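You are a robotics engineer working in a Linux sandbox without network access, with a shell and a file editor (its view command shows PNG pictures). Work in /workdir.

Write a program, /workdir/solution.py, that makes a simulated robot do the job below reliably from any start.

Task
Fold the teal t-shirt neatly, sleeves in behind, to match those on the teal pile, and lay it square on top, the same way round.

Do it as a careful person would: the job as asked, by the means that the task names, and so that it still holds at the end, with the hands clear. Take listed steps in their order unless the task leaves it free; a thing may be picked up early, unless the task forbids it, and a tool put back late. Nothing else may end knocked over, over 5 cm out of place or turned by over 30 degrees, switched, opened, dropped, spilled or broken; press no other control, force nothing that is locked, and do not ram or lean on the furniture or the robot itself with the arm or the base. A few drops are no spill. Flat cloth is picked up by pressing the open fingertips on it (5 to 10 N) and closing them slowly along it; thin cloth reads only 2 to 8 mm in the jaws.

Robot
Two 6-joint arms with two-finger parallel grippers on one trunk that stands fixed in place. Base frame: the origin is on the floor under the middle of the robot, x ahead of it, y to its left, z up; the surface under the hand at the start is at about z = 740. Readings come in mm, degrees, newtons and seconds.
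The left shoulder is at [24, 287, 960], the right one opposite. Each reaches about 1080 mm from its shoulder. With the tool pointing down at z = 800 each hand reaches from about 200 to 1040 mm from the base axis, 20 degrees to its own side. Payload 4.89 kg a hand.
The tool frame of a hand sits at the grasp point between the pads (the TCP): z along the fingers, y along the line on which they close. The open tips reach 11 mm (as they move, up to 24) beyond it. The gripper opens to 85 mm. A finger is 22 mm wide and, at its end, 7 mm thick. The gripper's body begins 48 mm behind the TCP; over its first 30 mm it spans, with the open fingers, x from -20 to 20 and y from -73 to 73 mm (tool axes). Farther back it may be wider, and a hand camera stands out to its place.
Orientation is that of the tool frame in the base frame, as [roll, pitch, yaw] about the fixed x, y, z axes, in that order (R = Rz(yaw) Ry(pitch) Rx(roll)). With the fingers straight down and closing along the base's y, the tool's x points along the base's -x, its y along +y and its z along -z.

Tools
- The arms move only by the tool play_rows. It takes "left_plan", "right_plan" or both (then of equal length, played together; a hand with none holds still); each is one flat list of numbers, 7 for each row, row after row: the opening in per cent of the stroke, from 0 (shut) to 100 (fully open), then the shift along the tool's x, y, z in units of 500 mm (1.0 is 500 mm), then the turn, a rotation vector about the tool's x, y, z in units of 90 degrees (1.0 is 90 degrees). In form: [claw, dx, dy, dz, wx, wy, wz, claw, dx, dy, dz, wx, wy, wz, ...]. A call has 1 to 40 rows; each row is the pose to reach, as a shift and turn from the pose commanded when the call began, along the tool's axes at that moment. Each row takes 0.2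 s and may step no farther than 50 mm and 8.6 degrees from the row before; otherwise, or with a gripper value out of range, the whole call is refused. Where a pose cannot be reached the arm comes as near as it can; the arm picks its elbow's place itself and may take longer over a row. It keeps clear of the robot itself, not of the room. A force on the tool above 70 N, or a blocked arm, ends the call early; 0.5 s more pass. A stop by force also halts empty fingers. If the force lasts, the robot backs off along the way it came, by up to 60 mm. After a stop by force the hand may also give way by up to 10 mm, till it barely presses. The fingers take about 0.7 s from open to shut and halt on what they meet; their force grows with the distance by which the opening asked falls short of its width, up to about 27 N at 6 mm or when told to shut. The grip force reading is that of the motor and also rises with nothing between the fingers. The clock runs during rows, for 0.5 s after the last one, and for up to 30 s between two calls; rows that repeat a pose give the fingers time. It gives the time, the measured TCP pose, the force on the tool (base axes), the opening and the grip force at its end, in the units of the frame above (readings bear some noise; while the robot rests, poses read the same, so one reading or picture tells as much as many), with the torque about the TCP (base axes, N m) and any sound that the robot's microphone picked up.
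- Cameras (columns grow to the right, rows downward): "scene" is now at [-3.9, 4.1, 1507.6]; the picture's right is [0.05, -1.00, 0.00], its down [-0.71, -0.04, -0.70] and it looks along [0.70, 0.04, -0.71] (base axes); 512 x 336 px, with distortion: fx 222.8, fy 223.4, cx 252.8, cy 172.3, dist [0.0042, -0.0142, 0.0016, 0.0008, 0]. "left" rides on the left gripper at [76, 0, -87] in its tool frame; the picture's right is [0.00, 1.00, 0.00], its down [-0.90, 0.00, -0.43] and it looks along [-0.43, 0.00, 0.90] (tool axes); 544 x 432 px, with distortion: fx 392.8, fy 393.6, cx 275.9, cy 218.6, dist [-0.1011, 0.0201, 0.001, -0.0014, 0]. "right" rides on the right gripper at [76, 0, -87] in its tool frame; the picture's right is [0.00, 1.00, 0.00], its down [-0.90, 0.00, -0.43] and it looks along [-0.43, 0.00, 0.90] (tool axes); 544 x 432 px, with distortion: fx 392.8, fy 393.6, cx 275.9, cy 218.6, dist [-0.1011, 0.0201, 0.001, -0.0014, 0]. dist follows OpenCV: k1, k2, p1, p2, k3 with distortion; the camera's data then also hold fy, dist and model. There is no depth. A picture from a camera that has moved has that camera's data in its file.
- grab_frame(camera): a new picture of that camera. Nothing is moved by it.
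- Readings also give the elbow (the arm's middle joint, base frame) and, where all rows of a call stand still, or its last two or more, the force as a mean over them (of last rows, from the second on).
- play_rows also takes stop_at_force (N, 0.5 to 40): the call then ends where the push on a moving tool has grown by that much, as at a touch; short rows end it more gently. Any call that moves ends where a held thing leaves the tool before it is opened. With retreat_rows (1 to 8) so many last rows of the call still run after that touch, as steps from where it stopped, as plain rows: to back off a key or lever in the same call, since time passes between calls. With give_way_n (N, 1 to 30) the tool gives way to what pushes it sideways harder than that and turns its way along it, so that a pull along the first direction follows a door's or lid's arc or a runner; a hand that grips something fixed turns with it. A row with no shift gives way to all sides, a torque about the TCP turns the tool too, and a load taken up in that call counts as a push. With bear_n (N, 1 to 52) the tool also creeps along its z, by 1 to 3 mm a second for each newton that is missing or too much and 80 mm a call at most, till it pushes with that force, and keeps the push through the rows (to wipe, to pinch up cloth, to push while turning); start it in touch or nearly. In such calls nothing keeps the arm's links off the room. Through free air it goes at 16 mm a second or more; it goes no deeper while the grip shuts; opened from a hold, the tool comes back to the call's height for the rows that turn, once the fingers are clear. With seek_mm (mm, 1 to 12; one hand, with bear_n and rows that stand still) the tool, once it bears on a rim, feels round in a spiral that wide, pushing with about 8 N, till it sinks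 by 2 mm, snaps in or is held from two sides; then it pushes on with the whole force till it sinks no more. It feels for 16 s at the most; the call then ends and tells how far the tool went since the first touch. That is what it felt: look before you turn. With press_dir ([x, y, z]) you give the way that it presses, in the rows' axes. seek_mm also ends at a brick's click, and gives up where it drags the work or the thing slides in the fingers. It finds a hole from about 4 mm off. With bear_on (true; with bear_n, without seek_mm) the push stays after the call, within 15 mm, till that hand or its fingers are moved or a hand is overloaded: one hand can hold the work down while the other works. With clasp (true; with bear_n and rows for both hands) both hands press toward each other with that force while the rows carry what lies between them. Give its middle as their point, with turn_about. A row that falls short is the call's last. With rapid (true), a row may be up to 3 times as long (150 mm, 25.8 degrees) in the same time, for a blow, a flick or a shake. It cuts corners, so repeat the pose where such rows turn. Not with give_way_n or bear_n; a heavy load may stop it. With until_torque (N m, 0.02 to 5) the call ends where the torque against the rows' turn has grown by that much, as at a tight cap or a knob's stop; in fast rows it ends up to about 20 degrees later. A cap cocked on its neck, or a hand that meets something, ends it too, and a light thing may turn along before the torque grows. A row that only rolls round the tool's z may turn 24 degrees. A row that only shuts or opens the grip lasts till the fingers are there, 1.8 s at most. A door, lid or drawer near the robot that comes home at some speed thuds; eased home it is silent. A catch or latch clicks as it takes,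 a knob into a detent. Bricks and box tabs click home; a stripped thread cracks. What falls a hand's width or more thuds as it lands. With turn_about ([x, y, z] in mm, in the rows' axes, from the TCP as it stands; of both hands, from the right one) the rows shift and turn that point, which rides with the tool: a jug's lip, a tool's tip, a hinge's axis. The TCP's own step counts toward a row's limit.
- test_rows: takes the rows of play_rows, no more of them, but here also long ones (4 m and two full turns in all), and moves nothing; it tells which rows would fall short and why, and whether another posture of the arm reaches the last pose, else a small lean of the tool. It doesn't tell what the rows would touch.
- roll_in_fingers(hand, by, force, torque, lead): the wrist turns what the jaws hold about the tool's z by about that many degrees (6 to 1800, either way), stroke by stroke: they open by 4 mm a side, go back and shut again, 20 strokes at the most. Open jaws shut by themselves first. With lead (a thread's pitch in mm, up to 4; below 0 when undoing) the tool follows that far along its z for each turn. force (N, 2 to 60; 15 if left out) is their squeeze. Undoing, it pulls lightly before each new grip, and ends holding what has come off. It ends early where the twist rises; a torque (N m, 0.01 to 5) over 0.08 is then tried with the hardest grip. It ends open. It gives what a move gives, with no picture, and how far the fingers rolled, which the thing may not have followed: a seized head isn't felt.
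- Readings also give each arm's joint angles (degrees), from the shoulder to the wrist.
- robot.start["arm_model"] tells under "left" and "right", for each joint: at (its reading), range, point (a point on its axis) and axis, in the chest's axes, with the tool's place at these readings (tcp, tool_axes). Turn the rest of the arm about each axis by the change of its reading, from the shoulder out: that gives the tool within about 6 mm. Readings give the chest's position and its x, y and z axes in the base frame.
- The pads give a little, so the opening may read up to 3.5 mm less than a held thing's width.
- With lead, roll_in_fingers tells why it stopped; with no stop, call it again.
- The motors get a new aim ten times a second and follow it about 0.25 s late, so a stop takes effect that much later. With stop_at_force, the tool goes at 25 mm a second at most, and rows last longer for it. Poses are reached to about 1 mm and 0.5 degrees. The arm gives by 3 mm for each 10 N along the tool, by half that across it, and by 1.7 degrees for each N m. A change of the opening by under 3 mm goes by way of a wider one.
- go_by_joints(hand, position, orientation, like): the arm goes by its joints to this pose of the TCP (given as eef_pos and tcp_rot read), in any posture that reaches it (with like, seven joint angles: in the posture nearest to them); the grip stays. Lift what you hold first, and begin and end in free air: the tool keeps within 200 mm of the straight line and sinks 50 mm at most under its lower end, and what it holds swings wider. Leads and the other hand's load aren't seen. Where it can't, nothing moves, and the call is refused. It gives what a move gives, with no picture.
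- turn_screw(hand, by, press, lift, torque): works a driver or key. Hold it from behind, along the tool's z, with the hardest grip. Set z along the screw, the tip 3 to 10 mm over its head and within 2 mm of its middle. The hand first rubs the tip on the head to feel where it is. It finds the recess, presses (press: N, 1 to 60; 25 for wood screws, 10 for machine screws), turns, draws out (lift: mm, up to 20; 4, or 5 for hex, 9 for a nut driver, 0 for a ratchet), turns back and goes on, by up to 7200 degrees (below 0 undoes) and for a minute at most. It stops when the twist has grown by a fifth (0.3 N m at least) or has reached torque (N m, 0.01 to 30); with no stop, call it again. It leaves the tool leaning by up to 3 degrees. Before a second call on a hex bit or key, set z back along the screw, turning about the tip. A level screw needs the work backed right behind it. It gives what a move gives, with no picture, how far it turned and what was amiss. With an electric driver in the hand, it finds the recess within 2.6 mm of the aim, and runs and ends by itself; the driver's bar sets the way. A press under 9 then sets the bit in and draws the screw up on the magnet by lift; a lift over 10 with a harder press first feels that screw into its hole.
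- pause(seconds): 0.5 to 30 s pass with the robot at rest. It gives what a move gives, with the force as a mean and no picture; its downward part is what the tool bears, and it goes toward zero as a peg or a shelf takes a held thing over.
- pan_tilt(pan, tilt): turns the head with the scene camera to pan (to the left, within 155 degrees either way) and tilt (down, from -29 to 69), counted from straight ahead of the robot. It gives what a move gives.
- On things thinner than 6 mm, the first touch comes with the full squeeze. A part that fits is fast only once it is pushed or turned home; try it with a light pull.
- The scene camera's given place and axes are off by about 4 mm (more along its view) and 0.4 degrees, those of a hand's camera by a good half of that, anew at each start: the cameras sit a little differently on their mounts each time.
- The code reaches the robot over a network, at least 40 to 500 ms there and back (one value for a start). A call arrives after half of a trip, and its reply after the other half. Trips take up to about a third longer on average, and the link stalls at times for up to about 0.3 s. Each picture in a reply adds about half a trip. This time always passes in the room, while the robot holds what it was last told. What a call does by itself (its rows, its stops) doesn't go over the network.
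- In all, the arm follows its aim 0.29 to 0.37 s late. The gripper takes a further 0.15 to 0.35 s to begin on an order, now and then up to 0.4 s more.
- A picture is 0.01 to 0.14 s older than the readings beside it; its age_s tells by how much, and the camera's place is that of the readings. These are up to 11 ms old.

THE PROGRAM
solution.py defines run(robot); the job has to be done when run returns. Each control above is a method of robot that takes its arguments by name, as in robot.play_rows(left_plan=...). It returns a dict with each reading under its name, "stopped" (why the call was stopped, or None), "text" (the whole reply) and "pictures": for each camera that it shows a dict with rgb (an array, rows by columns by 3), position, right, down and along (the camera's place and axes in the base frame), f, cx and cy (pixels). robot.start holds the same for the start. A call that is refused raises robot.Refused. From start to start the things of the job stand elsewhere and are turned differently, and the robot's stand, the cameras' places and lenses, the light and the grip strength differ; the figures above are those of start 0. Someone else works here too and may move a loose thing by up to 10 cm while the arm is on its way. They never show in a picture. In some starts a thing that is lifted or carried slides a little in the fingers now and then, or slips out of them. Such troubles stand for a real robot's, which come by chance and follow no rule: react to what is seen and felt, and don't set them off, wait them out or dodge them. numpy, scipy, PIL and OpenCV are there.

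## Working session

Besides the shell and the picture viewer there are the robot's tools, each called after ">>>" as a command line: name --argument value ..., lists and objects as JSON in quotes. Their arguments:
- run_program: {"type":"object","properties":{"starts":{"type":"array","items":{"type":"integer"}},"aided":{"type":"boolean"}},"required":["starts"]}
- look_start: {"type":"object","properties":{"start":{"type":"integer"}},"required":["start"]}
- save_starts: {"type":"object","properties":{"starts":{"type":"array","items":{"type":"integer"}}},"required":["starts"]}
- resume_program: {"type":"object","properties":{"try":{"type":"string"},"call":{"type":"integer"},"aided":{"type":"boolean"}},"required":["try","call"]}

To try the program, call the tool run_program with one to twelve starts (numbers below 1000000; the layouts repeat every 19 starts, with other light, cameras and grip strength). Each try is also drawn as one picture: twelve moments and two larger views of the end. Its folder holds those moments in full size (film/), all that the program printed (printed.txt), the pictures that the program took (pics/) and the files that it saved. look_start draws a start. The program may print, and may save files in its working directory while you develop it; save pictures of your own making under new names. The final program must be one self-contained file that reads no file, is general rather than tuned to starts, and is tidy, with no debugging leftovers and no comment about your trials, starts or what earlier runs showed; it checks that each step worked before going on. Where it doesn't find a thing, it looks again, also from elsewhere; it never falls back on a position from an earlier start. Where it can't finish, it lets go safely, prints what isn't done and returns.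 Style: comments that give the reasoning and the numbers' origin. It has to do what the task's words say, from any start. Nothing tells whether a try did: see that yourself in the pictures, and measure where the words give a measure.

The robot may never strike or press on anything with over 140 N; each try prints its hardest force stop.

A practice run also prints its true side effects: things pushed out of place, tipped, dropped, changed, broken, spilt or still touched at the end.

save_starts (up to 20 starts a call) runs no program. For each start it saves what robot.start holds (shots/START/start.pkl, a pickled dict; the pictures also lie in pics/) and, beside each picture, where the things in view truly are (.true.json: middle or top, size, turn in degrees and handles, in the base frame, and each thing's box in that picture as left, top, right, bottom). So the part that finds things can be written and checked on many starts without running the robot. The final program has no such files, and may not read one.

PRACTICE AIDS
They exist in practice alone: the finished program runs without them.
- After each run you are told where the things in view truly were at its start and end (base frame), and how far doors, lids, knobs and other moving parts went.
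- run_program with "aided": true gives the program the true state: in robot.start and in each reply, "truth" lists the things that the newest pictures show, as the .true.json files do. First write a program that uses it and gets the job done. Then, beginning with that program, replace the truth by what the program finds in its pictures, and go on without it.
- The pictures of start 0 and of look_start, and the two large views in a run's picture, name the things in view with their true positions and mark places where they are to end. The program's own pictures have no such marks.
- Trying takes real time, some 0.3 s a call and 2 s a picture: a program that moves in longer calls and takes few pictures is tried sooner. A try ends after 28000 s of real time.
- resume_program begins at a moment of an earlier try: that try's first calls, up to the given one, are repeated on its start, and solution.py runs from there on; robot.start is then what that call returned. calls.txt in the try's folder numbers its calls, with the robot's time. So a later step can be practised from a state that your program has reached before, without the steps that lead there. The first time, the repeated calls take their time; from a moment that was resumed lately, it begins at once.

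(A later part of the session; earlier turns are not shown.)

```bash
                return
        raise Setback("the pile is not in view")

    def look_at_top(self):
        """The shirt on the pile: its print's middle, and the sides on which cloth sticks out."""
        pile = self.pile
        for shift in ((0, 0), (-40, 60)):
            cloth = self.look_over(pile.origin + shift, PILE_TOP + 14)
            middle = find_print(self.view, cloth, within(pile.origin, 260))
            LOG.image("top", self.view, [], [pile.at(np.array([186, 186, -186, -186]), np.array([143, -143, -143, 143]))])
            if middle is not None and ring_share(self.view, cloth, middle) > 0.88:
                u, v = pile.of(GRID[blobs(cloth & within(pile.origin, 450), 0)[0]]).T
                # 30 mm allow for bulging folds and the lower shirt's offset; on the right the shirt overhangs at first.
                beyond = {"left": v > PILE_SIDE + 30, "right": v < -PILE_SIDE - 40,
                          "end": (np.abs(u) > PILE_END + 32) & (np.abs(v) < PILE_SIDE + 30)}
                LOG.say("  top", pile.of(middle), {side: int(cells.sum() * CELL ** 2) for side, cells in beyond.items()})
                return middle, [side for side, cells in beyond.items() if cells.sum() * CELL ** 2 > 1200]
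        raise Setback("the print does not lie smooth on the pile")

    def hanging(self):
        """What the head camera sees below the hands: length, width at half of it, and whether the print shows."""
        pic = self.arms.picture("scene")
        left, right = self.arms.tip("left"), self.arms.tip("right")
        across, down = np.meshgrid(np.arange(-500, 500, 4.0), np.arange(-40, 860, 4.0))
        points = (left + right) / 2 + across[..., None] * unit(right - left) - down[..., None] * [0, 0, 1]
        u, v = project(pic, points)
        view = cv2.remap(pic["rgb"], u, v, cv2.INTER_LINEAR)
        cloth = cv2.remap(pic["teal"].astype("u1"), u, v, cv2.INTER_NEAREST) > 0
        cloth &= (np.abs(across) < np.linalg.norm(left - right) / 2 + 60) & (points[..., 2] > TABLE - 10)
        LOG.image("hang", view); LOG.keep("hang", (pic, left, right)); LOG.true()
        found = blobs(cloth, 5000)
        if not found:
            raise Setback("nothing hangs from the hands")
        length = down[found[0]].max()
        width = 4.0 * found[0][np.argmin(np.abs(down[:, 0] - length / 2))].sum()
        score = print_scores(view, found[0], 4.0).max()
        LOG.say("  hang", length, width, round(score, 2))
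        return length, width, score > PRINT_SEEN / 2  # this camera's coarse picture weakens the ring

    # ------------------------------------------------------------ gripping and carrying
    def grips(self, points, closing, opening, floor=TABLE, slack=90, turn=0.0):
        """Poses for pinching at these points that keep the arms apart, there and on the way down; or None."""
        inner = min(points, key=lambda h: points[h][0])
        options = [[(cost, hand, pose) for cost, pose in
                    pinch_poses(hand, points[hand], closing[hand], opening, floor, slack, turn, hand == inner)[:20]]
                   for hand in points]
        for choice in sorted(itertools.product(*options), key=lambda c: sum(o[0] for o in c)):
            poses = {hand: pose for _, hand, pose in choice}
            if all(gap_of({h: backed(poses[h], by) if h in poses else self.arms.pose(h) for h in HANDS}) > 22
                   for by in (0, 110)):
                return poses
        return None

    def pinch(self, poses, opening):
        """Press the open tips on the cloth with 7 N and close them slowly along it."""
        arms = self.arms
        if poses is None:
            raise Setback("the hands cannot reach the cloth")
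        LOG.say("pinch", poses)
        plan = arms.plan(poses).grip(opening).to({h: backed(p, 110) for h, p in poses.items()})
        plan.back(-60).back(-34, step=14).play()  # the last 16 mm are felt
        # A row that only moves the fingers would wait for them; a 1 mm rock keeps the closing even.
        plan = arms.plan(poses).wait(4)
        still = dict(plan.at)
        for n, width in enumerate([*np.linspace(opening, 0, 12)[1:], 0, 0, 0]):
            plan.grip(width).to({h: p + [*(1.2 * (1 - n % 2) * axes(p)[:, 0]), 0, 0, 0] for h, p in still.items()})
        plan.wait(1).play(bear_n=7)
        LOG.say("  shut", [(arms.tip(h), arms.width(h), arms.grip_force(h)) for h in poses])
        for _ in range(2):  # fingers that halted on the ridge with little force get a new run at it
            weak = [h for h in poses if arms.grip_force(h) < 14 and arms.width(h) > 1]
            if weak:
                plan = arms.plan(weak)
                for hand in weak:
                    plan.grip(arms.width(hand) + 3.5, [hand])
                plan.wait(1).grip(0).wait(1).play(bear_n=5)
                LOG.say("  again", [(h, arms.width(h), arms.grip_force(h)) for h in weak])
        self.check(poses)

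    def check(self, hands=HANDS):
        for hand in hands:
            if not self.arms.holds(hand):
                raise Setback("the %s hand holds no cloth" % hand)

    def let_go(self, then):
        """Open halfway, so as not to sweep the cloth aside, draw back and go to the poses `then`."""
        LOG.say("  let go", [(self.arms.tip(h), self.arms.width(h), self.arms.grip_force(h)) for h in HANDS])
        self.held = [self.arms.tip(h)[:2] for h in HANDS]
        self.arms.plan().grip(42).wait(1).back(70, step=25).grip(85).back(50).to(then).play()

    def lift(self, hold, goal, first, step=46.0):
        """Lift what both hands hold by `first`, then carry it to `goal` while it turns to face the robot."""
        up = np.array([*hold.mid[:2], TABLE + first])
        way = hold.way(up, goal, 2 + int(abs(wrap(90 - hold.line)) // 15), (hold.line, 90.0))
        self.arms.plan().to(hold.at(up, hold.line), *way, step=step, ease=2).play()
        self.check()

    def hang_up(self, goal, widest, first=130):
        """Lift what both hands hold and part the hands till it pulls with 3 N: that shakes out its pleats."""
        arms, hold = self.arms, Hold(self.arms)
        hold.half *= 0.95
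        self.lift(hold, goal, first)
        plan = arms.plan()
        plan.to({h: shifted(p, [0, SIDE[h] * (widest / 2 - hold.half)]) for h, p in plan.at.items()})
        plan.play(stop_at_force=3)
        self.check()
        hold = Hold(arms)
        LOG.say("  taut", round(2 * hold.half))
        hold.half -= 4
        return hold

    def lay(self, hold, y, start, end, length, height=35.0):
        """Let the hanging cloth down so that it lands at x = start and is drawn out to x = end."""
        top = [hold.farthest(start, y, TABLE + length + 10), y, TABLE + length + 10]
        self.arms.plan().to(hold.at(top), ease=2).to(*hold.way(top, [end, y, TABLE + height]), ease=2).play()

    def put_down(self):
        """Lay whatever is still held on the free part of the table and let go."""
        arms = self.arms
        held = [h for h in HANDS if arms.holds(h)]
        if len(held) == 2:
            hold = Hold(arms)
            self.lift(hold, [800, 230, HIGH], max(hold.mid[2] - TABLE, 210))
            self.lay(hold, 230, 1000, 630, 450)
        elif held:
            hand, other = held[0], OTHER[held[0]]
            yaw, tip = float(np.clip(arms.pose(hand)[3], -90, 90)), arms.tip(hand)
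            arms.plan([other]).grip(85).back(60).to(aside(other)).play()
            # Drawn out along the table, the shirt offers two far-apart ends next.
            way = [[*tip[:2], max(tip[2], 1000)], [760, 20, HIGH], [760, 480 if hand == "left" else 300, TABLE + 50]]
            arms.plan([hand]).to(*({hand: nearest_pose(hand, p, yaw)} for p in way), ease=2).play()
        self.let_go(look_poses(150))

    # ------------------------------------------------------------ opening the shirt out
    def choices(self, mask):
        """Pairs of places to lift the shirt by, the most promising first.

        Lifted by its two ends, a heap lets a hem corner fall free. Lifted by that corner and the far end,
        it shows the whole hem.
        """
        rim, pair = outline(mask), hem_pair(mask, self.held)
        if pair:
            yield "hem", pair
        for corner in corners(mask):
            if corner["run"] > 170 and not near_any(corner["at"], self.held):
                for point in self.held:
                    if np.linalg.norm(point - corner["at"]) > 480:
                        yield "corner", (corner["at"], rim[np.argmin(np.linalg.norm(rim - point, axis=1))])
                yield "corner", (corner["at"], rim[np.argmax(np.linalg.norm(rim - corner["at"], axis=1))])
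        longest = heading(np.linalg.eigh(np.cov(GRID[mask].T))[1][:, 1])
        for turn in (0, 20, -20, 45, -45, 70, -70, 90):
            reach = rim @ along(longest + turn)
            ends = [rim[np.argmax(reach)], rim[np.argmin(reach)]]
            if not all(near_any(end, self.held) for end in ends):  # the same grips would change nothing
                yield "ends", ends

    def grips_at_tips(self, mask, ends):
        """Poses that pinch the cloth's tips at both ends, each across the way that it points; or None."""
        tips = sorted((tip_near(mask, end) for end in ends), key=lambda t: -t[0][1])
        for (left, left_out), (right, right_out) in (tips, tips[::-1]):
            turn = wrap(90 - heading(left - right))
            if abs(turn) < 125:
                closing = {"left": heading(left_out) + 90, "right": heading(right_out) + 90}
                poses = self.grips({"left": left, "right": right}, closing, 50, turn=turn)
                if poses:
                    return poses
        return None

    def open_out(self, mask):
        """Lift the shirt once and lay it down more open."""
        kind = poses = None
        for kind, ends in self.choices(mask):
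            poses = self.grips_at_tips(mask, ends)
            if poses:
                break
        LOG.image(kind, self.view, [tip_of(p) for p in (poses or {}).values()], [outline(mask)])
        self.pinch(poses, 50)
        # A wide hang needs the room on the left, away from the pile. 860 is more than the shirt's diagonal.
        hold = self.hang_up([820, 0, HIGH + 20] if kind == "hem" else [820, 200, HIGH], 860)
        length, width, _ = self.hanging()
        if 380 < 2 * hold.half < 500 and length > 570 and width > 370:  # it hangs by the hem, at full size
            self.lay_across(hold)
        else:
            self.lay(hold, 200, 1000, 630, length)
            self.let_go(look_poses(200))

    def lay_across(self, hold):
        """From the hang by the hem, lay the shirt print up across the table: it is longer than the reach is deep."""
        arms = self.arms
        # The shoulders land on the table; the left hand keeps its hem corner, in front of the table's edge.
        self.lay(hold, 0, 925, 370, 645, height=90)
        self.check(["left"])
        arms.plan(["right"]).grip(60).wait(1).grip(85).back(100).to({"right": look_poses(200)["right"]}).play()
        mask = self.survey(("right", "scene"))
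        if mask is None:
            raise Setback("the shoulders are not in view")
        # The right hand takes the shoulder on the same side: the far corner in line with the left hand.
        rim = outline(mask)
        rim = rim[rim[:, 0] > rim[:, 0].max() - 110]
        shoulder = rim[np.argmax(rim @ [0.7, 1] - 1e3 * (rim[:, 1] > arms.tip("left")[1] + 5))] - [22, 20]
        while not pinch_poses("right", shoulder, 110, 50, slack=30) and shoulder[0] > EDGE + 60:
            shoulder[0] -= 12
        LOG.image("shoulder", self.view, [shoulder])
        self.pinch(self.grips({"right": shoulder}, {"right": 110}, 50, turn=-90), 50)
        y = max(self.pile.origin[1] + 610, 100.0)  # the collar stays 100 mm clear of the pile
        hold = self.hang_up([820, y, HIGH], 720, first=260)
        # The face that trails comes to lie on top.
        print_faces_robot = self.hanging()[2]
        self.lay(hold, y, *((570, 1020) if print_faces_robot else (1065, 590)), 450)
        self.let_go(look_poses(y))

    # ------------------------------------------------------------ folding
    def fold_hem(self, mask, frame):
        """Lift the shirt by its middle line, turn it, and draw it toward the robot: the hem half ends underneath."""
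        arms, points = self.arms, {}
        # The line through the middles between shoulder and hem, on either side, corrects the sides' heading.
        left, right = (edge_from(mask, frame.at(0, v), frame.basis[0]) - edge_from(mask, frame.at(0, v), -frame.basis[0])
                       for v in (130, -130))
        slant = np.clip(np.degrees(np.arctan((left - right) / 2 / 260)), -6, 6)
        line = Frame(frame.at(-HEM_FOLD, 0), frame.yaw - slant)
        for hand in HANDS:
            out = SIDE[hand] * line.basis[1]
            reach = min(edge_from(mask, line.origin, out) - 18, 180)
            while reach > 60 and ((line.origin + reach * out)[0] < EDGE + 16
                                  or not pinch_poses(hand, line.origin + reach * out, line.yaw, 50, slack=10)):
                reach -= 5
            points[hand] = line.origin + reach * out
        LOG.image("flat", self.view, points.values(), [outline(mask)])
        self.pinch(self.grips(points, dict.fromkeys(HANDS, line.yaw), 50, slack=20, turn=90), 50)
        hold = Hold(arms)
        hold.half += 4  # keeps the fold taut
        y = BENCH + line.of(hold.mid[:2])[1]
        # The halves are 345 long. Going down at 45 degrees lays them without a drag or a pleat, and the fold
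        # falls some 28 mm beyond the tips, just inside the table's edge.
        top = [hold.farthest(966, y, TABLE + 345), y, TABLE + 345]
        self.lift(hold, [top[0] - 25, y, TABLE + 410], 390, step=36)
        plan = arms.plan().to(hold.at(top), step=24, ease=1)
        plan.to(*hold.way(top, [EDGE + 46, y, TABLE + 28]), step=32, ease=2).play()
        self.check()
        self.let_go(look_poses(BENCH - 60))

    def find_halved(self):
        self.arms.plan().to(look_poses(BENCH - 60)).play()
        mask = self.find_shirt(TABLE + 12)
        shape = halved_shape(self.view, mask)
        if not shape:
            LOG.image("badhalf", self.view)
            raise Setback("the first fold is not neat")
        return shape

    def pinch_side(self, frame, v, fold, floor, opening):
        """Pinch a side's fold line at the first fold and near the shoulder, where the hem still lies under it."""
        points = {"left": frame.at(18 - fold, v), "right": frame.at(min(178, HEM_DROP - 2 * fold - 28), v)}
        LOG.image("half" if floor == TABLE else "side", self.view, points.values())
        self.pinch(self.grips(points, dict.fromkeys(HANDS, frame.yaw + 90), opening, floor, slack=20), opening)
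        hold = Hold(self.arms)
        hold.half += 3
        return hold

    def lay_side(self, hold, *stations):
        """Carry a side's fold line through stations (u, v, height) over the pile, and let it go at the last."""
        line = self.pile.yaw + 180
        places = [np.array([*self.pile.at(u, v), PILE_TOP + height]) for u, v, height in stations]
        way = hold.way(hold.mid, places[0], 3, (hold.line, line))
        for start, end in zip(places[:-2], places[1:-1]):
            way += hold.way(start, end, 3, (line, line))
        self.arms.plan().to(*way, step=30, ease=2).play()
        self.check()
        self.arms.plan().to(*hold.way(*places[-2:], 3, (line, line)), step=24, ease=2).play()
        self.check()
        self.let_go(over(self.pile.origin))

    def fold_right(self, frame, fold, top):
        """Draw the shirt onto the pile by its right fold line; the flap and its sleeve hang and end underneath."""
        hold = self.pinch_side(frame, -SIDE_FOLD, fold, TABLE, 44)
        u = frame.of(hold.mid[:2])[0] - (top - fold) / 2  # centres the shirt's length on the pile
        here = self.pile.of(hold.mid[:2])
        # Flap and sleeve are 225 long. The left side trails on the table, which keeps the first fold shut.
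        # The shirt ends a little to the right, so that its left fold line lies well on the pile.
        end = -146 if self.k % 3 else -130
        self.covered = True
        self.lay_side(hold, (here[0], here[1] - 30, 190), (u, end + 235, 245), (u, end, 28))

    def fold_left(self, middle, fold):
        """Peel the left side up and inward till its flap hangs free, then lay it back over the flap."""
        pile = self.pile
        v = min(SIDE_FOLD, PILE_SIDE - 15 - pile.of(middle)[1])
        hold = self.pinch_side(Frame(middle, pile.yaw), v, fold, PILE_TOP, 54 if self.k % 3 else 44)
        u, v = pile.of(hold.mid[:2])
        # Any higher and the right fold, 268 away, would lift too. The way back draws the shirt to the middle.
        self.lay_side(hold, (u, max(v - 210, -92), 205), (u, PILE_SIDE - 19, 28))

    # ------------------------------------------------------------ moving the pile
    def drag_pile(self, goal):
        """Press on the middle of the bare pile with 12 N and slide it; its shirts cling together and go as one."""
        arms = self.arms
        for _ in range(4):
            shift = goal - self.pile.origin
            if np.linalg.norm(shift) < 15:
                return
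            pose = np.array([*self.pile.origin, PILE_TOP + tip_depth(85) + 5, self.pile.yaw + 90, 0, 0])
            arms.plan(["right"]).grip(85).to({"right": backed(pose, 90)}).back(-90, step=24, ease=1).play()
            plan = arms.plan(["right"]).wait(4)
            plan.to({"right": shifted(pose, shift + 3 * unit(shift))}, step=20, ease=2).wait(1).play(bear_n=12)
            self.pile = Frame(arms.tip("right")[:2], self.pile.yaw)
            arms.plan(["right"]).back(90, step=24).play()
            self.find_pile()
        raise Setback("the pile does not slide")

    def push_pile(self, shift):
        """Push the covered pile from its left side or its near end; a press on top would only slide the shirt off."""
        arms, pile = self.arms, self.pile
        du, dv = pile.basis @ shift
        inward, half, yaw = (-pile.basis[1], PILE_SIDE, 90) if -dv > du else (pile.basis[0], PILE_END, 0)
        if shift @ inward < 0.85 * np.linalg.norm(shift):  # more of a slant and the tips would skid
            shift = inward * (shift @ inward)
        # The open tips skim the table to meet the lowest shirt, on a line through the pile's middle.
        # A slight lean keeps the fingers off the shirt on top.
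        lean, depth = 14.0, tip_depth(85)
        s, c = np.sin(np.radians(lean)), np.cos(np.radians(lean))
        touch = pile.origin - shift * (half - 2) / (shift @ inward) - inward * (11 * c + depth * s)
        pose = np.array([*touch, TABLE + 3 + 11 * s + depth * c, pile.yaw + yaw, *(lean * inward)])
        start = shifted(pose, -38 * unit(shift))
        arms.plan(["right"]).grip(85).to({"right": backed(start, 150)}).back(-100).back(-50, step=16).play()
        arms.plan(["right"]).to({"right": shifted(pose, shift)}, step=16, ease=3).wait(1).play()
        self.pile = Frame(pile.origin + shift, pile.yaw)
        arms.plan(["right"]).to({"right": shifted(pose, shift - 20 * inward)}).back(130, step=30).play()

    def push_home(self):
        """Push the covered pile back to its place. The print rides on it and shows how far it has come."""
        def seen_print():
            cloth = self.look_over(self.pile.origin, PILE_TOP + 14)
            LOG.image("home", self.view)
            return find_print(self.view, cloth, within(self.pile.origin, 350))

        for _ in range(3):
            origin, before = self.pile.origin, seen_print()
            du, dv = self.pile.basis @ (self.home - origin)
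            if max(du, -dv) < 22:
                break
            self.push_pile(self.home - origin)
            after = seen_print()
            if before is not None and after is not None:
                self.pile = Frame(origin + after - before, self.pile.yaw)
            LOG.say("  pushed", self.pile.origin, self.home)
        if np.linalg.norm(self.home - self.pile.origin) > 45:
            print("Not done: the pile is not back in its place.")

    def take_off(self):
        """Carry a shirt that lies on or against the pile back to the free table."""
        arms, pile = self.arms, self.pile
        arms.plan().grip(85).to(look_poses(pile.origin[1] + 200)).play()
        self.view, cloth = from_above([arms.picture(camera) for camera in HANDS], TABLE + 25)
        found = blobs(cloth & (GRID[..., 0] > EDGE), 25000)
        LOG.image("takeoff", self.view)
        if len(found) == 1:  # shirt and pile show as one
            rim = outline(found[0])
            end = rim[np.argmax(pile.of(rim)[:, 1])]
            on_table = pile.of(end)[1] > PILE_SIDE + 90
            point, floor = (tip_near(found[0], end)[0], TABLE) if on_table else (pile.at(-60, 60), PILE_TOP)
            arms.plan(["right"]).to(aside("right")).play()
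            self.pinch(self.grips({"left": point}, {"left": 60}, 50, floor), 50)
            self.put_down()
        self.find_pile()
        self.covered = False

    # ------------------------------------------------------------ the whole job
    def attempt(self):
        """From any state to the folded shirt on the pile."""
        if self.covered:
            self.take_off()
        else:
            self.find_pile()
        if self.home is not None:
            self.drag_pile(self.home)
            self.home = None
        self.arms.plan().to(look_poses(150 if self.held else -60)).play()
        while True:
            mask = self.find_shirt()
            frame = flat_shape(self.view, mask)
            if frame:
                break
            if self.time_left() < 0:
                raise Setback("the shirt does not open out")
            self.open_out(mask)
        self.fold_hem(mask, frame)
        self.find_halved()
        self.find_pile()
        self.home = self.pile.origin
        self.drag_pile(STATION)
        frame, fold, top = self.find_halved()  # the pile may have nudged it
        self.fold_right(frame, fold, top)
        middle, out = self.look_at_top()
        for _ in range(2):
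            self.fold_left(middle, fold)
            middle, out = self.look_at_top()
            if "left" not in out:
                break
        if out or np.linalg.norm(middle - self.pile.at(-PRINT_BACK, 0)) > 38:
            raise Setback("the shirt does not lie square on the pile")

    def free_hands(self):
        try:
            self.put_down()
        except Setback:  # no way to lay it down: let go right here
            self.arms.plan().grip(85).wait(4).back(60).play()

    def run(self):
        self.arms.note(self.arms.robot.pan_tilt(pan=0, tilt=38))  # the head sees the table and what hangs over it
        while True:
            try:
                self.attempt()
                break
            except Setback as why:
                LOG.say("SETBACK", why)
                self.free_hands()
                # A shirt is taken off the pile again only with time enough to open it out anew.
                if self.time_left() < (170 if self.covered else 0):
                    print("Not done: %s." % why)
                    break
                print("Starting over: %s." % why)
        if self.covered:
            self.push_home()
        elif self.home is not None:
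            self.find_pile()
            self.drag_pile(self.home)


def run(robot):
    job = Job(robot)
    try:
        job.run()
    except Setback as why:
        print("Not done: %s." % why)
        try:
            job.free_hands()
        except Setback as worse:
            print("The hands could not be drawn back: %s." % worse)
EOF
python3 - <<'EOF'
l=open('/workdir/src/log.py').read()
a=l.index("def run(robot):")
open('/workdir/src/log.py','w').write(l[:a])
open('/workdir/src/dev.py','w').write('''

_run = run
def run(robot):
    try: _run(robot)
    except Exception:
        import traceback
        LOG.say(traceback.format_exc()); print("EXC", traceback.format_exc().splitlines()[-1][:80])
    LOG.say("end")
''')
open('/workdir/build.sh','w').write('''#!/bin/bash
cd /workdir/src
if [ "$1" = final ]; then cat core.py see.py job.py | grep -v LOG > ../solution.py
else cat core.py see.py log.py job.py dev.py "$@" > ../solution.py; fi
python3 -c "import ast;ast.parse(open('/workdir/solution.py').read())"
''')
d=open('/workdir/w/dry.py').read()
d=d.replace("v,c,_=from_above","v,c=from_above").replace("lambda s,t: hangs","lambda s: hangs").replace("self.over(","over(")
d=d.replace("def play(self","def gap_between(a,b): return float((np.linalg.norm(a[:,None,:3]-b[None,:,:3],axis=2)-a[:,None,3]-b[None,:,3]).min())\ndef play(self")
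open('/workdir/w/dry.py','w').write(d)
EOF
./build.sh && for k in 0 1 2 3; do python3 w/dry.py $k; done; sed -n '/shape/,$p' /tmp/dry_start1/log.txt | cut -c1-170; grep -h 'SETBACK\|Error' /tmp/dry_start[023]/log.txt | tail -22| cut -c1-200
```

```text
cpu 1.5
cpu 1.5
cpu 1.5
cpu 1.5
[27 t=102 r=1] shape [823.3  29.2] 270.0 643.0 409.0 216.0 -219.0
[27 t=102 r=1] pinch {'left': array([1004.1,  143.7,  762.9,    3.6,   24. ,    1.5]), 'right': array([642.9, 120.9, 760.2,   3.6,   0. ,   0. ])}
[27 t=102 r=1]    !! 17 gap/span/roll/low/wall/lean [ 28. 784.  30. 758. 206.  24.]
[28 t=106 r=1]       19 gap/span/roll/low/wall/lean [ 69. 784.  30. 758. 289.  24.]
[29 t=111 r=1]   shut [(array([1005.7,  143.8,  759.2]), 4.0, 25.0), (array([642.9, 120.9, 756.2]), 4.0, 25.0)]
[29 t=111 r=1]       25 gap/span/roll/low/wall/lean [ 58. 786.  82. 770. 203.  45.]
[30 t=117 r=1]       21 gap/span/roll/low/wall/lean [229. 785.  82. 770. 205.  45.]
[31 t=122 r=1]   let go [(array([631. , 407.5, 768. ]), 4.0, 25.0), (array([631.,  36., 768.]), 4.0, 25.0)]
[31 t=122 r=1]       18 gap/span/roll/low/wall/lean [229. 776.  78. 770. 220.   6.]
[32 t=126 r=1]       1 gap/span/roll/low/wall/lean [289. 776.  22. 902. 220.   6.]
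[33 t=127 r=1] half [710. 220.] 0.0 112.0 237.0 0.0 454.0
[33 t=127 r=1]       12 gap/span/roll/low/wall/lean [ 324.  763.   25.  902. -117.    5.]
[34 t=130 r=1]       17 gap/span/roll/low/wall/lean [ 461.  752.  111.  777. -144.    0.]
[35 t=134 r=1]       26 gap/span/roll/low/wall/lean [ 434.  752.  111.  777. -144.    0.]
[36 t=140 r=1]       4 gap/span/roll/low/wall/lean [411. 752.  84. 800. 128.   0.]
[37 t=142 r=1]       12 gap/span/roll/low/wall/lean [343. 758.  76. 898. 127.   0.]
[38 t=145 r=1]       4 gap/span/roll/low/wall/lean [289. 776.  22. 902. 172.   6.]
[39 t=147 r=1] half [710. 220.] 0.0 112.0 237.0 0.0 454.0
[39 t=147 r=1] pinch {'left': array([622.4,  86. , 763. ,   0. ,  12. ,   0. ]), 'right': array([877.1,  86. , 763.6,   0. ,  20. ,   0. ])}
[39 t=147 r=1]    !! 16 gap/span/roll/low/wall/lean [ 22. 782.  26. 761. 220.  20.]
[40 t=151 r=1]    !! 19 gap/span/roll/low/wall/lean [ 33. 782.  25. 760. 280.  20.]
[41 t=155 r=1]   shut [(array([623.2,  86. , 759.1]), 4.0, 25.0), (array([878.5,  86. , 759.9]), 4.0, 25.0)]
[41 t=155 r=1]    !! 16 gap/span/roll/low/wall/lean [ 35. 783.  32. 770. 155.  21.]
[42 t=159 r=1]       16 gap/span/roll/low/wall/lean [ 53. 784.  44. 808.  34.  21.]
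[43 t=163 r=1]   let go [(array([ 640. , -362.3,  807. ]), 4.0, 25.0), (array([ 901.2, -366.9,  807. ]), 4.0, 25.0)]
[43 t=163 r=1]       21 gap/span/roll/low/wall/lean [ 56. 778.  44. 808.  34.  21.]
[44 t=168 r=1]       1 gap/span/roll/low/wall/lean [343. 758.   8. 902. 155.   0.]
[45 t=169 r=1]   top [-64.7  -9.6] {'left': 0, 'right': 0, 'end': 0}
[45 t=169 r=1] pinch {'left': array([638.3, -91.9, 798.4,  -1. ,   0. ,  -0. ]), 'right': array([896.3, -96.4, 798.4,  -1. ,   0. ,  -0. ])}
[45 t=169 r=2]    !! 16 gap/span/roll/low/wall/lean [ 52. 806.  30. 796. 149.   0.]
[46 t=173 r=2]       19 gap/span/roll/low/wall/lean [ 58. 789.  31. 796. 188.   0.]
[47 t=178 r=2]   shut [(array([638.3, -91.9, 794.4]), 4.0, 25.0), (array([893.2, -97.1, 793.6]), 4.0, 25.0)]
[47 t=178 r=2]       12 gap/span/roll/low/wall/lean [ 54. 788.  42. 802.  86.  18.]
[48 t=181 r=2]       14 gap/span/roll/low/wall/lean [ 52. 782.  42. 809.  91.  17.]
[49 t=185 r=2]   let go [(array([635.3, -92.2, 807. ]), 4.0, 25.0), (array([896.2, -96.8, 807. ]), 4.0, 25.0)]
[49 t=185 r=2]       16 gap/span/roll/low/wall/lean [ 43. 798.  31. 809. 149.   3.]
[50 t=189 r=2]       1 gap/span/roll/low/wall/lean [343. 758.   8. 902. 155.   0.]
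[51 t=190 r=2]   top [-64.7  -9.6] {'left': 0, 'right': 0, 'end': 0}
[51 t=190 r=2]       1 gap/span/roll/low/wall/lean [343. 758.   8. 902. 155.   0.]
[52 t=191 r=2]       19 gap/span/roll/low/wall/lean [161. 788.  66. 738. 165.  14.]
[53 t=195 r=2]       30 gap/span/roll/low/wall/lean [287. 752.  96. 738.  32.  14.]
[54 t=202 r=2]       6 gap/span/roll/low/wall/lean [448. 752.  94. 738.  49.  14.]
[55 t=204 r=2]       12 gap/span/roll/low/wall/lean [ 449.  756.   86.  896. -117.   13.]
[56 t=207 r=2]   pushed [ 814.8 -584. ] [ 815. -584.]
[56 t=207 r=2]       1 gap/span/roll/low/wall/lean [ 464.  756.   25.  902. -117.    0.]
[57 t=208 r=2] end
```

```bash
cd /workdir; ls; wc -l src/*.py; cat build.sh; cat src/core.py
```

```text
build.sh
old
pics
runs
shots
solution.py
src
start0
w
   80 src/base0.py
  417 src/core.py
    9 src/dev.py
   18 src/e1.py
   29 src/e2.py
  134 src/e3.py
   45 src/e4.py
   14 src/exp.py
   29 src/geo.py
  508 src/job.py
   35 src/log.py
  285 src/see.py
 1603 total
#!/bin/bash
cd /workdir/src
if [ "$1" = final ]; then cat core.py see.py job.py | grep -v LOG > ../solution.py
else cat core.py see.py log.py job.py dev.py "$@" > ../solution.py; fi
python3 -c "import ast;ast.parse(open('/workdir/solution.py').read())"
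"""Fold the loose teal t-shirt like those on the pile and lay it on top.

1. Open it out: lift it by two far-apart places and lay it down again until both hem corners show. Hung by
   those it falls flat; then it is taken by one side and laid print up, across the table.
2. Fold it in half: pinch the fold line, lift, and draw it down so that the hem half ends behind the chest.
3. Slide the pile in front of the robot, since the left arm cannot reach it where it lies.
4. Fold the right side behind while laying the shirt on the pile, then tuck the left side under.
5. Push the pile back to its place.

Every fold is made by pinching the fold line at both ends: cloth springs open where no hand forces the crease.
Units are mm, degrees, newtons and seconds, in the base frame.
"""
import itertools

import cv2
import numpy as np
from scipy import ndimage, optimize
from scipy.spatial.transform import Rotation as Rot

HANDS = ("left", "right")
SIDE = {"left": 1.0, "right": -1.0}
OTHER = {"left": "right", "right": "left"}

TABLE = 740.0        # height of the table top
EDGE = 585.0         # x of its near edge
PILE_TOP = 779.0     # two folded shirts of 20 mm each
PILE_SIDE = 143.0    # half the pile's width
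PILE_END = 186.0     # half its length
PRINT_BACK = 68.0    # the print's middle lies this far from the pile's middle, away from the collar
HEM_DROP = 416.0     # from the print's middle to the hem; the collar is 238 the other way, the body 465 wide
HEM_FOLD = 103.0     # the first fold, below the print: it gives the pile's 345 length and keeps the hem hidden
SIDE_FOLD = 134.0    # the side folds, beside the print: with their bulge they give the pile's width

HIGH = 1360.0        # tips this high keep a hanging shirt off the table
BENCH = 220.0        # y of the halved shirt: clear of STATION, its right fold line in the right arm's reach
STATION = np.array([795.0, -222.0])  # both hands reach both sides of a pile that lies here
PATIENCE = 620.0     # seconds after which nothing new is begun; one go at the whole job takes about 230


class Setback(Exception):
    """A step did not work; the job looks again and goes on from what it sees."""


def unit(v):
    v = np.asarray(v, float)
    return v / np.linalg.norm(v)


def heading(v):
    return float(np.degrees(np.arctan2(v[1], v[0])))


def along(deg):
    return np.array([np.cos(np.radians(deg)), np.sin(np.radians(deg))])


def wrap(deg, period=360.0):
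    return (deg + period / 2) % period - period / 2


def cross(a, b):
    return np.array([a[1] * b[2] - a[2] * b[1], a[2] * b[0] - a[0] * b[2], a[0] * b[1] - a[1] * b[0]])


class Frame:
    """A place and a heading on the table: u points to the collar, v to the left of that."""

    def __init__(self, origin, yaw):
        self.origin, self.yaw = np.asarray(origin, float), float(yaw)
        self.basis = np.array([along(yaw), along(yaw + 90)])

    def at(self, u, v):
        return self.origin + np.stack(np.broadcast_arrays(u, v), -1) @ self.basis

    def of(self, points):
        return (np.asarray(points) - self.origin) @ self.basis.T


# ---------------------------------------------------------------- arm geometry
# A pose is [x, y, z, yaw, lean_x, lean_y]: the TCP, the turn about the vertical (at 0 the fingers close along y),
# and how far the fingers lean from straight down toward +x and +y. Such poses can be interpolated directly.
SPAN = 798.0  # upper arm and forearm (425 + 392), less a margin that keeps the elbow bent
TIP = 20.0    # held cloth leaves the fingers about this far beyond the TCP


def turn_matrix(degrees):
    return cv2.Rodrigues(np.radians(np.asarray(degrees, float)))[0]


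def axes(pose):
    """The tool's x, y and z, as columns."""
    return turn_matrix([pose[5], -pose[4], 0]) @ turn_matrix([0, 0, pose[3]]) * [-1, 1, -1]


def pose_of(position, frame):
    z = frame[:, 2]
    flat = np.hypot(z[0], z[1])
    lean = np.degrees(np.arctan2(flat, -z[2])) * z[:2] / max(flat, 1e-9)
    x = turn_matrix([lean[1], -lean[0], 0]).T @ frame[:, 0]
    return np.array([*position, heading(-x), *lean])


def turn_between(a, b):
    """The rotation vector (radians, in a's axes) that takes frame a to frame b."""
    return Rot.from_matrix(a.T @ b).as_rotvec()


def base(hand):
    """Where the arm's first two axes meet."""
    return np.array([60.0, 420.0 * SIDE[hand], 960.0])


def bearing(hand, point):
    return heading(np.asarray(point[:2]) - base(hand)[:2])


class Arm:
    """Where an arm's joints are when its tool is at a pose; the lengths are those of the robot's arm_model."""

    def __init__(self, hand, pose):
        frame = axes(pose)
        self.x, self.z = frame[:, 0], frame[:, 2]
        self.tcp, self.root = np.asarray(pose[:3], float), base(hand)
        self.centre = self.tcp - 242 * self.z
        rel = self.centre - self.root
        pan = np.arctan2(rel[1], rel[0]) + SIDE[hand] * np.arcsin(min(1.0, 134.5 / np.hypot(rel[0], rel[1])))
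        self.pan = np.degrees(pan)
        self.ahead = np.array([np.cos(pan), np.sin(pan), 0])
        normal = np.array([-np.sin(pan), np.cos(pan), 0])
        self.inward = -SIDE[hand] * normal
        self.link = unit(cross(self.z, normal))
        self.wrist = self.centre - 100 * self.link - 134.5 * self.inward
        self.span = np.linalg.norm(self.wrist - self.root)
        self.roll = np.degrees(np.arctan2(self.x @ cross(self.z, self.link), -self.x @ self.link))

    def balls(self):
        """Balls (x, y, z, radius) that cover the arm, the gripper and its camera."""
        rel, side, z, tcp = self.wrist - self.root, self.inward, self.z, self.tcp
        rise = np.arctan2(rel[2], rel @ self.ahead)
        rise += np.arccos(np.clip((self.span ** 2 + 425 ** 2 - 392 ** 2) / (2 * 425 * self.span), -1, 1))
        elbow = self.root + 425 * (np.cos(rise) * self.ahead + [0, 0, np.sin(rise)])
        bend = self.wrist + 134.5 * side
        links = [(self.root + 138 * side, elbow + 138 * side, 58), (elbow, elbow + 138 * side, 62),
                 (elbow, self.wrist, 45), (self.wrist - 15 * side, bend, 44),
                 (bend - 15 * self.link, self.centre, 44), (self.centre - 15 * z, tcp - 95 * z, 44),
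                 (tcp - 60 * z, tcp - 50 * z, 48), (tcp - 20 * z, tcp, 18),
                 (tcp - 95 * z, tcp + 76 * self.x - 87 * z, 20)]
        return np.vstack([np.linspace([*a, r], [*b, r], 2 + int(np.linalg.norm(b - a) // 35)) for a, b, r in links])


def gap_of(poses):
    """The least distance between the two arms."""
    a, b = (Arm(hand, poses[hand]).balls() for hand in HANDS)
    return float((np.linalg.norm(a[:, None, :3] - b[None, :, :3], axis=2) - a[:, None, 3] - b[None, :, 3]).min())


def tip_of(pose):
    return np.asarray(pose[:3], float) + TIP * axes(pose)[:, 2]


def backed(pose, by):
    """The pose drawn back along its fingers."""
    out = np.array(pose, float)
    out[:3] -= by * axes(pose)[:, 2]
    return out


def shifted(pose, shift):
    return pose + [shift[0], shift[1], 0, 0, 0, 0]


def carry_pose(hand, tip, yaw, least=0.0, skew=0.0):
    """The pose with the fingertips at this point, leaning outward no more than the reach asks for; or None."""
    out = along(bearing(hand, tip) - SIDE[hand] * skew)
    spans = []
    for lean in np.arange(least, 97.0, 3.0):
        pose = backed([*tip, yaw, *(lean * out)], TIP)
        spans.append((Arm(hand, pose).span, pose))
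        if spans[-1][0] <= SPAN - 12:
            return pose
    span, pose = min(spans, key=lambda s: s[0])
    return pose if span <= SPAN else None


def nearest_pose(hand, tip, yaw):
    """The same, but drawn in toward the arm's base where the point is out of reach."""
    inward = np.array([*-along(bearing(hand, tip)), 0])
    for back in np.arange(0.0, 600.0, 8.0):
        pose = carry_pose(hand, np.asarray(tip) + back * inward, yaw)
        if pose is not None:
            return pose
    raise Setback("a place is out of reach")


def tip_depth(opening):
    """How far the tips reach beyond the TCP at this opening: 11 mm open, 24 mm shut."""
    return 24.0 - 13.0 * (opening / 85.0) ** 2.3


def pinch_poses(hand, xy, closing, opening, floor=TABLE, slack=90, turn=0.0, steeper=False):
    """(cost, pose) with both tips on the floor at xy, closing within `slack` of the heading `closing`; best first.

    The hand leans only across its closing line, so that both tips touch, and its wrist keeps room for a later
    `turn`. With `steeper`, larger leans than the reach needs are offered too, to make way for the other arm.
    """
    found, depth = [], tip_depth(opening)
    for off in sorted(np.arange(-slack, slack + 1, 10), key=abs):
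        first = bearing(hand, xy) + wrap(closing + off - 90 - bearing(hand, xy), 180)
        out = along(first)
        for yaw in (first, first - 180 * np.sign(first - bearing(hand, xy))):
            # Leaning with the camera underneath, the camera nears the table beyond 40 degrees.
            for lean in np.arange(0.0, 41.0 if yaw == first else 61.0, 4.0):
                s, c = np.sin(np.radians(lean)), np.cos(np.radians(lean))
                # A leaning finger stands on its corner, 11 mm from its middle.
                pose = np.array([*(np.asarray(xy) - out * (depth * s - 11 * c * min(1, lean / 12))),
                                 floor + depth * c + 11 * s, yaw, *(lean * out)])
                arm = Arm(hand, pose)
                if arm.span <= SPAN and abs(arm.roll) < 160:
                    later = abs(arm.roll + turn)
                    found.append((abs(off) + 0.6 * lean + 0.15 * later + 2 * max(0, later - 115), pose))
                    if not steeper or lean >= 28:
                        break
        if found and abs(off) > min(cost for cost, _ in found) + 20:
            break
    return sorted(found, key=lambda f: f[0])


# ---------------------------------------------------------------- motion
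class Arms:
    """The robot's latest readings, and its moves and pictures in this program's terms."""

    def __init__(self, robot):
        self.robot = robot
        self.now = dict(robot.start)
        self.opening = dict.fromkeys(HANDS, 85.0)  # as last ordered
        self.blue = {}                             # each camera's colour cast on teal

    def note(self, reply):
        self.now.update(reply)
        LOG.reply(reply)
        return reply

    def pose(self, hand):
        rotation = Rot.from_euler("xyz", self.now[hand + "_tcp_rot"], degrees=True)
        pose = pose_of(self.now[hand + "_eef_pos"], rotation.as_matrix())
        # The yaw is counted as the wrist is really wound, so that a turn never goes the wrong way round.
        arm = Arm(hand, pose)
        about = arm.pan + arm.roll
        pose[3] = about + wrap(pose[3] - about)
        return pose

    def tip(self, hand):
        return tip_of(self.pose(hand))

    def width(self, hand):
        return float(self.now[hand + "_gripper_width"])

    def grip_force(self, hand):
        return float(self.now[hand + "_grasp_force"])

    def holds(self, hand):
        """Cloth reads 2 to 8 mm in shut jaws, nothing reads about 0."""
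        return self.opening[hand] == 0 and self.width(hand) >= 0.7

    def plan(self, hands=HANDS):
        return Plan(self, hands)

    def play(self, rows, **options):
        """Play rows (hand -> list of (pose, opening)), in equal calls of 32 rows at most."""
        count = len(next(iter(rows.values())))
        size = int(np.ceil(count / np.ceil(count / 32)))
        for first in range(0, count, size):
            plans = {}
            for hand, path in rows.items():
                here = self.pose(hand)
                frame = axes(here)
                plan = []
                for pose, opening in path[first:first + size]:
                    plan += [min(opening / 0.85, 100.0), *((pose[:3] - here[:3]) @ frame / 500),
                             *(turn_between(frame, axes(pose)) / (np.pi / 2))]
                    self.opening[hand] = opening
                plans[hand + "_plan"] = [float(v) for v in plan]
            try:
                reply = self.note(self.robot.play_rows(**plans, **options))
            except self.robot.Refused as why:
                self.note(self.robot.pause(seconds=0.5))
                raise Setback("a move was refused: %s" % why)
            if reply["stopped"]:
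                break
        return reply

    def picture(self, camera):
        """A new picture, with the masks "free" (no arm in the way) and "teal"."""
        pic = dict(self.note(self.robot.grab_frame(camera=camera))["pictures"][camera])
        pic["rgb"] = np.ascontiguousarray(pic["rgb"], "u1")
        pic["free"] = unhidden(camera, pic, {h: self.pose(h) for h in HANDS}, self.now.get(camera + "_gripper_width"))
        # Teal is greener than red, unlike wood, floor and wall, and less blue than the arms' caps.
        green, blue = hues(pic["rgb"])
        sure = (green > 0.13) & (pic["free"] > 0)
        if camera not in self.blue and sure.sum() > 500:
            self.blue[camera] = float(np.median(blue[sure]))
        pic["teal"] = (green > 0.05) & (blue < self.blue.get(camera, 0.0) + 0.045)
        return pic


class Plan:
    """Rows for one or both hands, put together leg by leg and then played."""

    def __init__(self, arms, hands):
        self.arms = arms
        self.at = {h: arms.pose(h) for h in hands}
        self.opening = {h: arms.opening[h] for h in hands}
        self.rows = {h: [] for h in hands}

    def wait(self, rows):
        for hand in self.rows:
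            self.rows[hand] += [(self.at[hand], self.opening[hand])] * rows
        return self

    def grip(self, opening, hands=HANDS):
        """The opening for the rows that follow."""
        self.opening.update({h: opening for h in hands if h in self.rows})
        return self

    def to(self, *stations, step=46.0, ease=0):
        """Pass stations (hand -> pose) together; `ease` rows at each end gather and lose speed.

        A row goes `step` mm or 8 degrees at most, a little under the robot's limits.
        """
        ways = {}
        for hand, pose in self.at.items():
            way = [pose]
            for station in stations:
                way.append(np.asarray(station.get(hand, way[-1]), float))
            ways[hand] = np.array(way)
        cost = np.full(len(stations), 1e-6)
        for way in ways.values():
            for k in range(len(stations)):
                frames = [axes(p) for p in np.linspace(way[k], way[k + 1], 7)]
                spin = 6 * max(np.degrees(np.linalg.norm(turn_between(a, b))) for a, b in zip(frames, frames[1:]))
                cost[k] = max(cost[k], np.linalg.norm(way[k + 1, :3] - way[k, :3]) / step, spin / 8.0)
        marks = np.r_[0, np.cumsum(cost)]
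        count = int(np.ceil(marks[-1])) + ease
        speed = np.minimum(1, np.minimum(np.arange(1, count + 1), np.arange(count, 0, -1)) / (ease + 1))
        times = np.cumsum(speed) * marks[-1] / speed.sum()
        for hand, way in ways.items():
            poses = np.array([np.interp(times, marks, way[:, i]) for i in range(6)]).T
            for pose in poses:  # between two stations at full stretch the line may leave the reach
                arm = Arm(hand, pose)
                pose[:3] -= max(0.0, arm.span - SPAN - 8) * unit(arm.wrist - arm.root)
            self.rows[hand] += [(p, self.opening[hand]) for p in poses]
            self.at[hand] = poses[-1]
        return self

    def back(self, by, **how):
        return self.to({h: backed(p, by) for h, p in self.at.items()}, **how)

    def play(self, **options):
        """Play the rows. Unless force guides the move, it has to arrive."""
        reply = self.arms.play(self.rows, **options)
        if options:
            return
        if reply["stopped"]:
            raise Setback("a move was stopped: " + reply["stopped"][:120])
        for hand, pose in self.at.items():
            if np.linalg.norm(self.arms.pose(hand)[:3] - pose[:3]) > 25:
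                LOG.say("SHORT", hand, pose, self.arms.pose(hand), [l for l in reply["text"].split("\n") if "reach" in l or "short" in l])
                raise Setback("the %s hand fell short" % hand)


class Hold:
    """Both hands holding the cloth on one line, which is moved and turned as a whole.

    The line's heading runs from the right hand to the left one: 90 faces the robot.
    """

    def __init__(self, arms):
        left, right = arms.tip("left"), arms.tip("right")
        self.mid = (left + right) / 2
        self.half = np.linalg.norm((left - right)[:2]) / 2
        self.line = heading(left - right)
        self.yaw = {h: arms.pose(h)[3] for h in HANDS}

    def tips(self, mid, line):
        return {h: np.asarray(mid, float) + [*(SIDE[h] * self.half * along(line)), 0] for h in HANDS}

    def turned(self, hand, tip, line):
        """A hand turns with the line, as far as its wrist allows."""
        out = bearing(hand, tip)
        return float(np.clip(self.yaw[hand] + wrap(line - self.line), out - 135, out + 135))

    def farthest(self, x, y, z):
        """The largest x, up to the given one, that both hands reach."""
        while x > 600 and any(carry_pose(h, t, self.turned(h, t, 90)) is None
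                              for h, t in self.tips([x, y, z], 90).items()):
            x -= 8
        return x

    def at(self, mid, line=90.0):
        """Both poses; where the arms come close, they lean until 50 mm lie between them."""
        tips = self.tips(mid, line)
        yaw = {h: self.turned(h, t, line) for h, t in tips.items()}
        best = {h: nearest_pose(h, t, yaw[h]) for h, t in tips.items()}
        inner, gap = min(HANDS, key=lambda h: tips[h][0]), gap_of(best)
        for least, skew in sorted(itertools.product((0, 12, 24, 36), repeat=2), key=sum)[1:]:
            if gap > 50:
                break
            poses = {h: carry_pose(h, t, yaw[h], least * (h == inner), skew) for h, t in tips.items()}
            poses = {h: best[h] if p is None else p for h, p in poses.items()}
            if gap_of(poses) > gap:
                best, gap = poses, gap_of(poses)
        return best

    def way(self, start, end, count=4, lines=(90.0, 90.0)):
        start, end = np.asarray(start, float), np.asarray(end, float)
        return [self.at(start + t * (end - start), lines[0] + t * wrap(lines[1] - lines[0]))
                for t in np.linspace(0, 1, count + 1)[1:]]
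```

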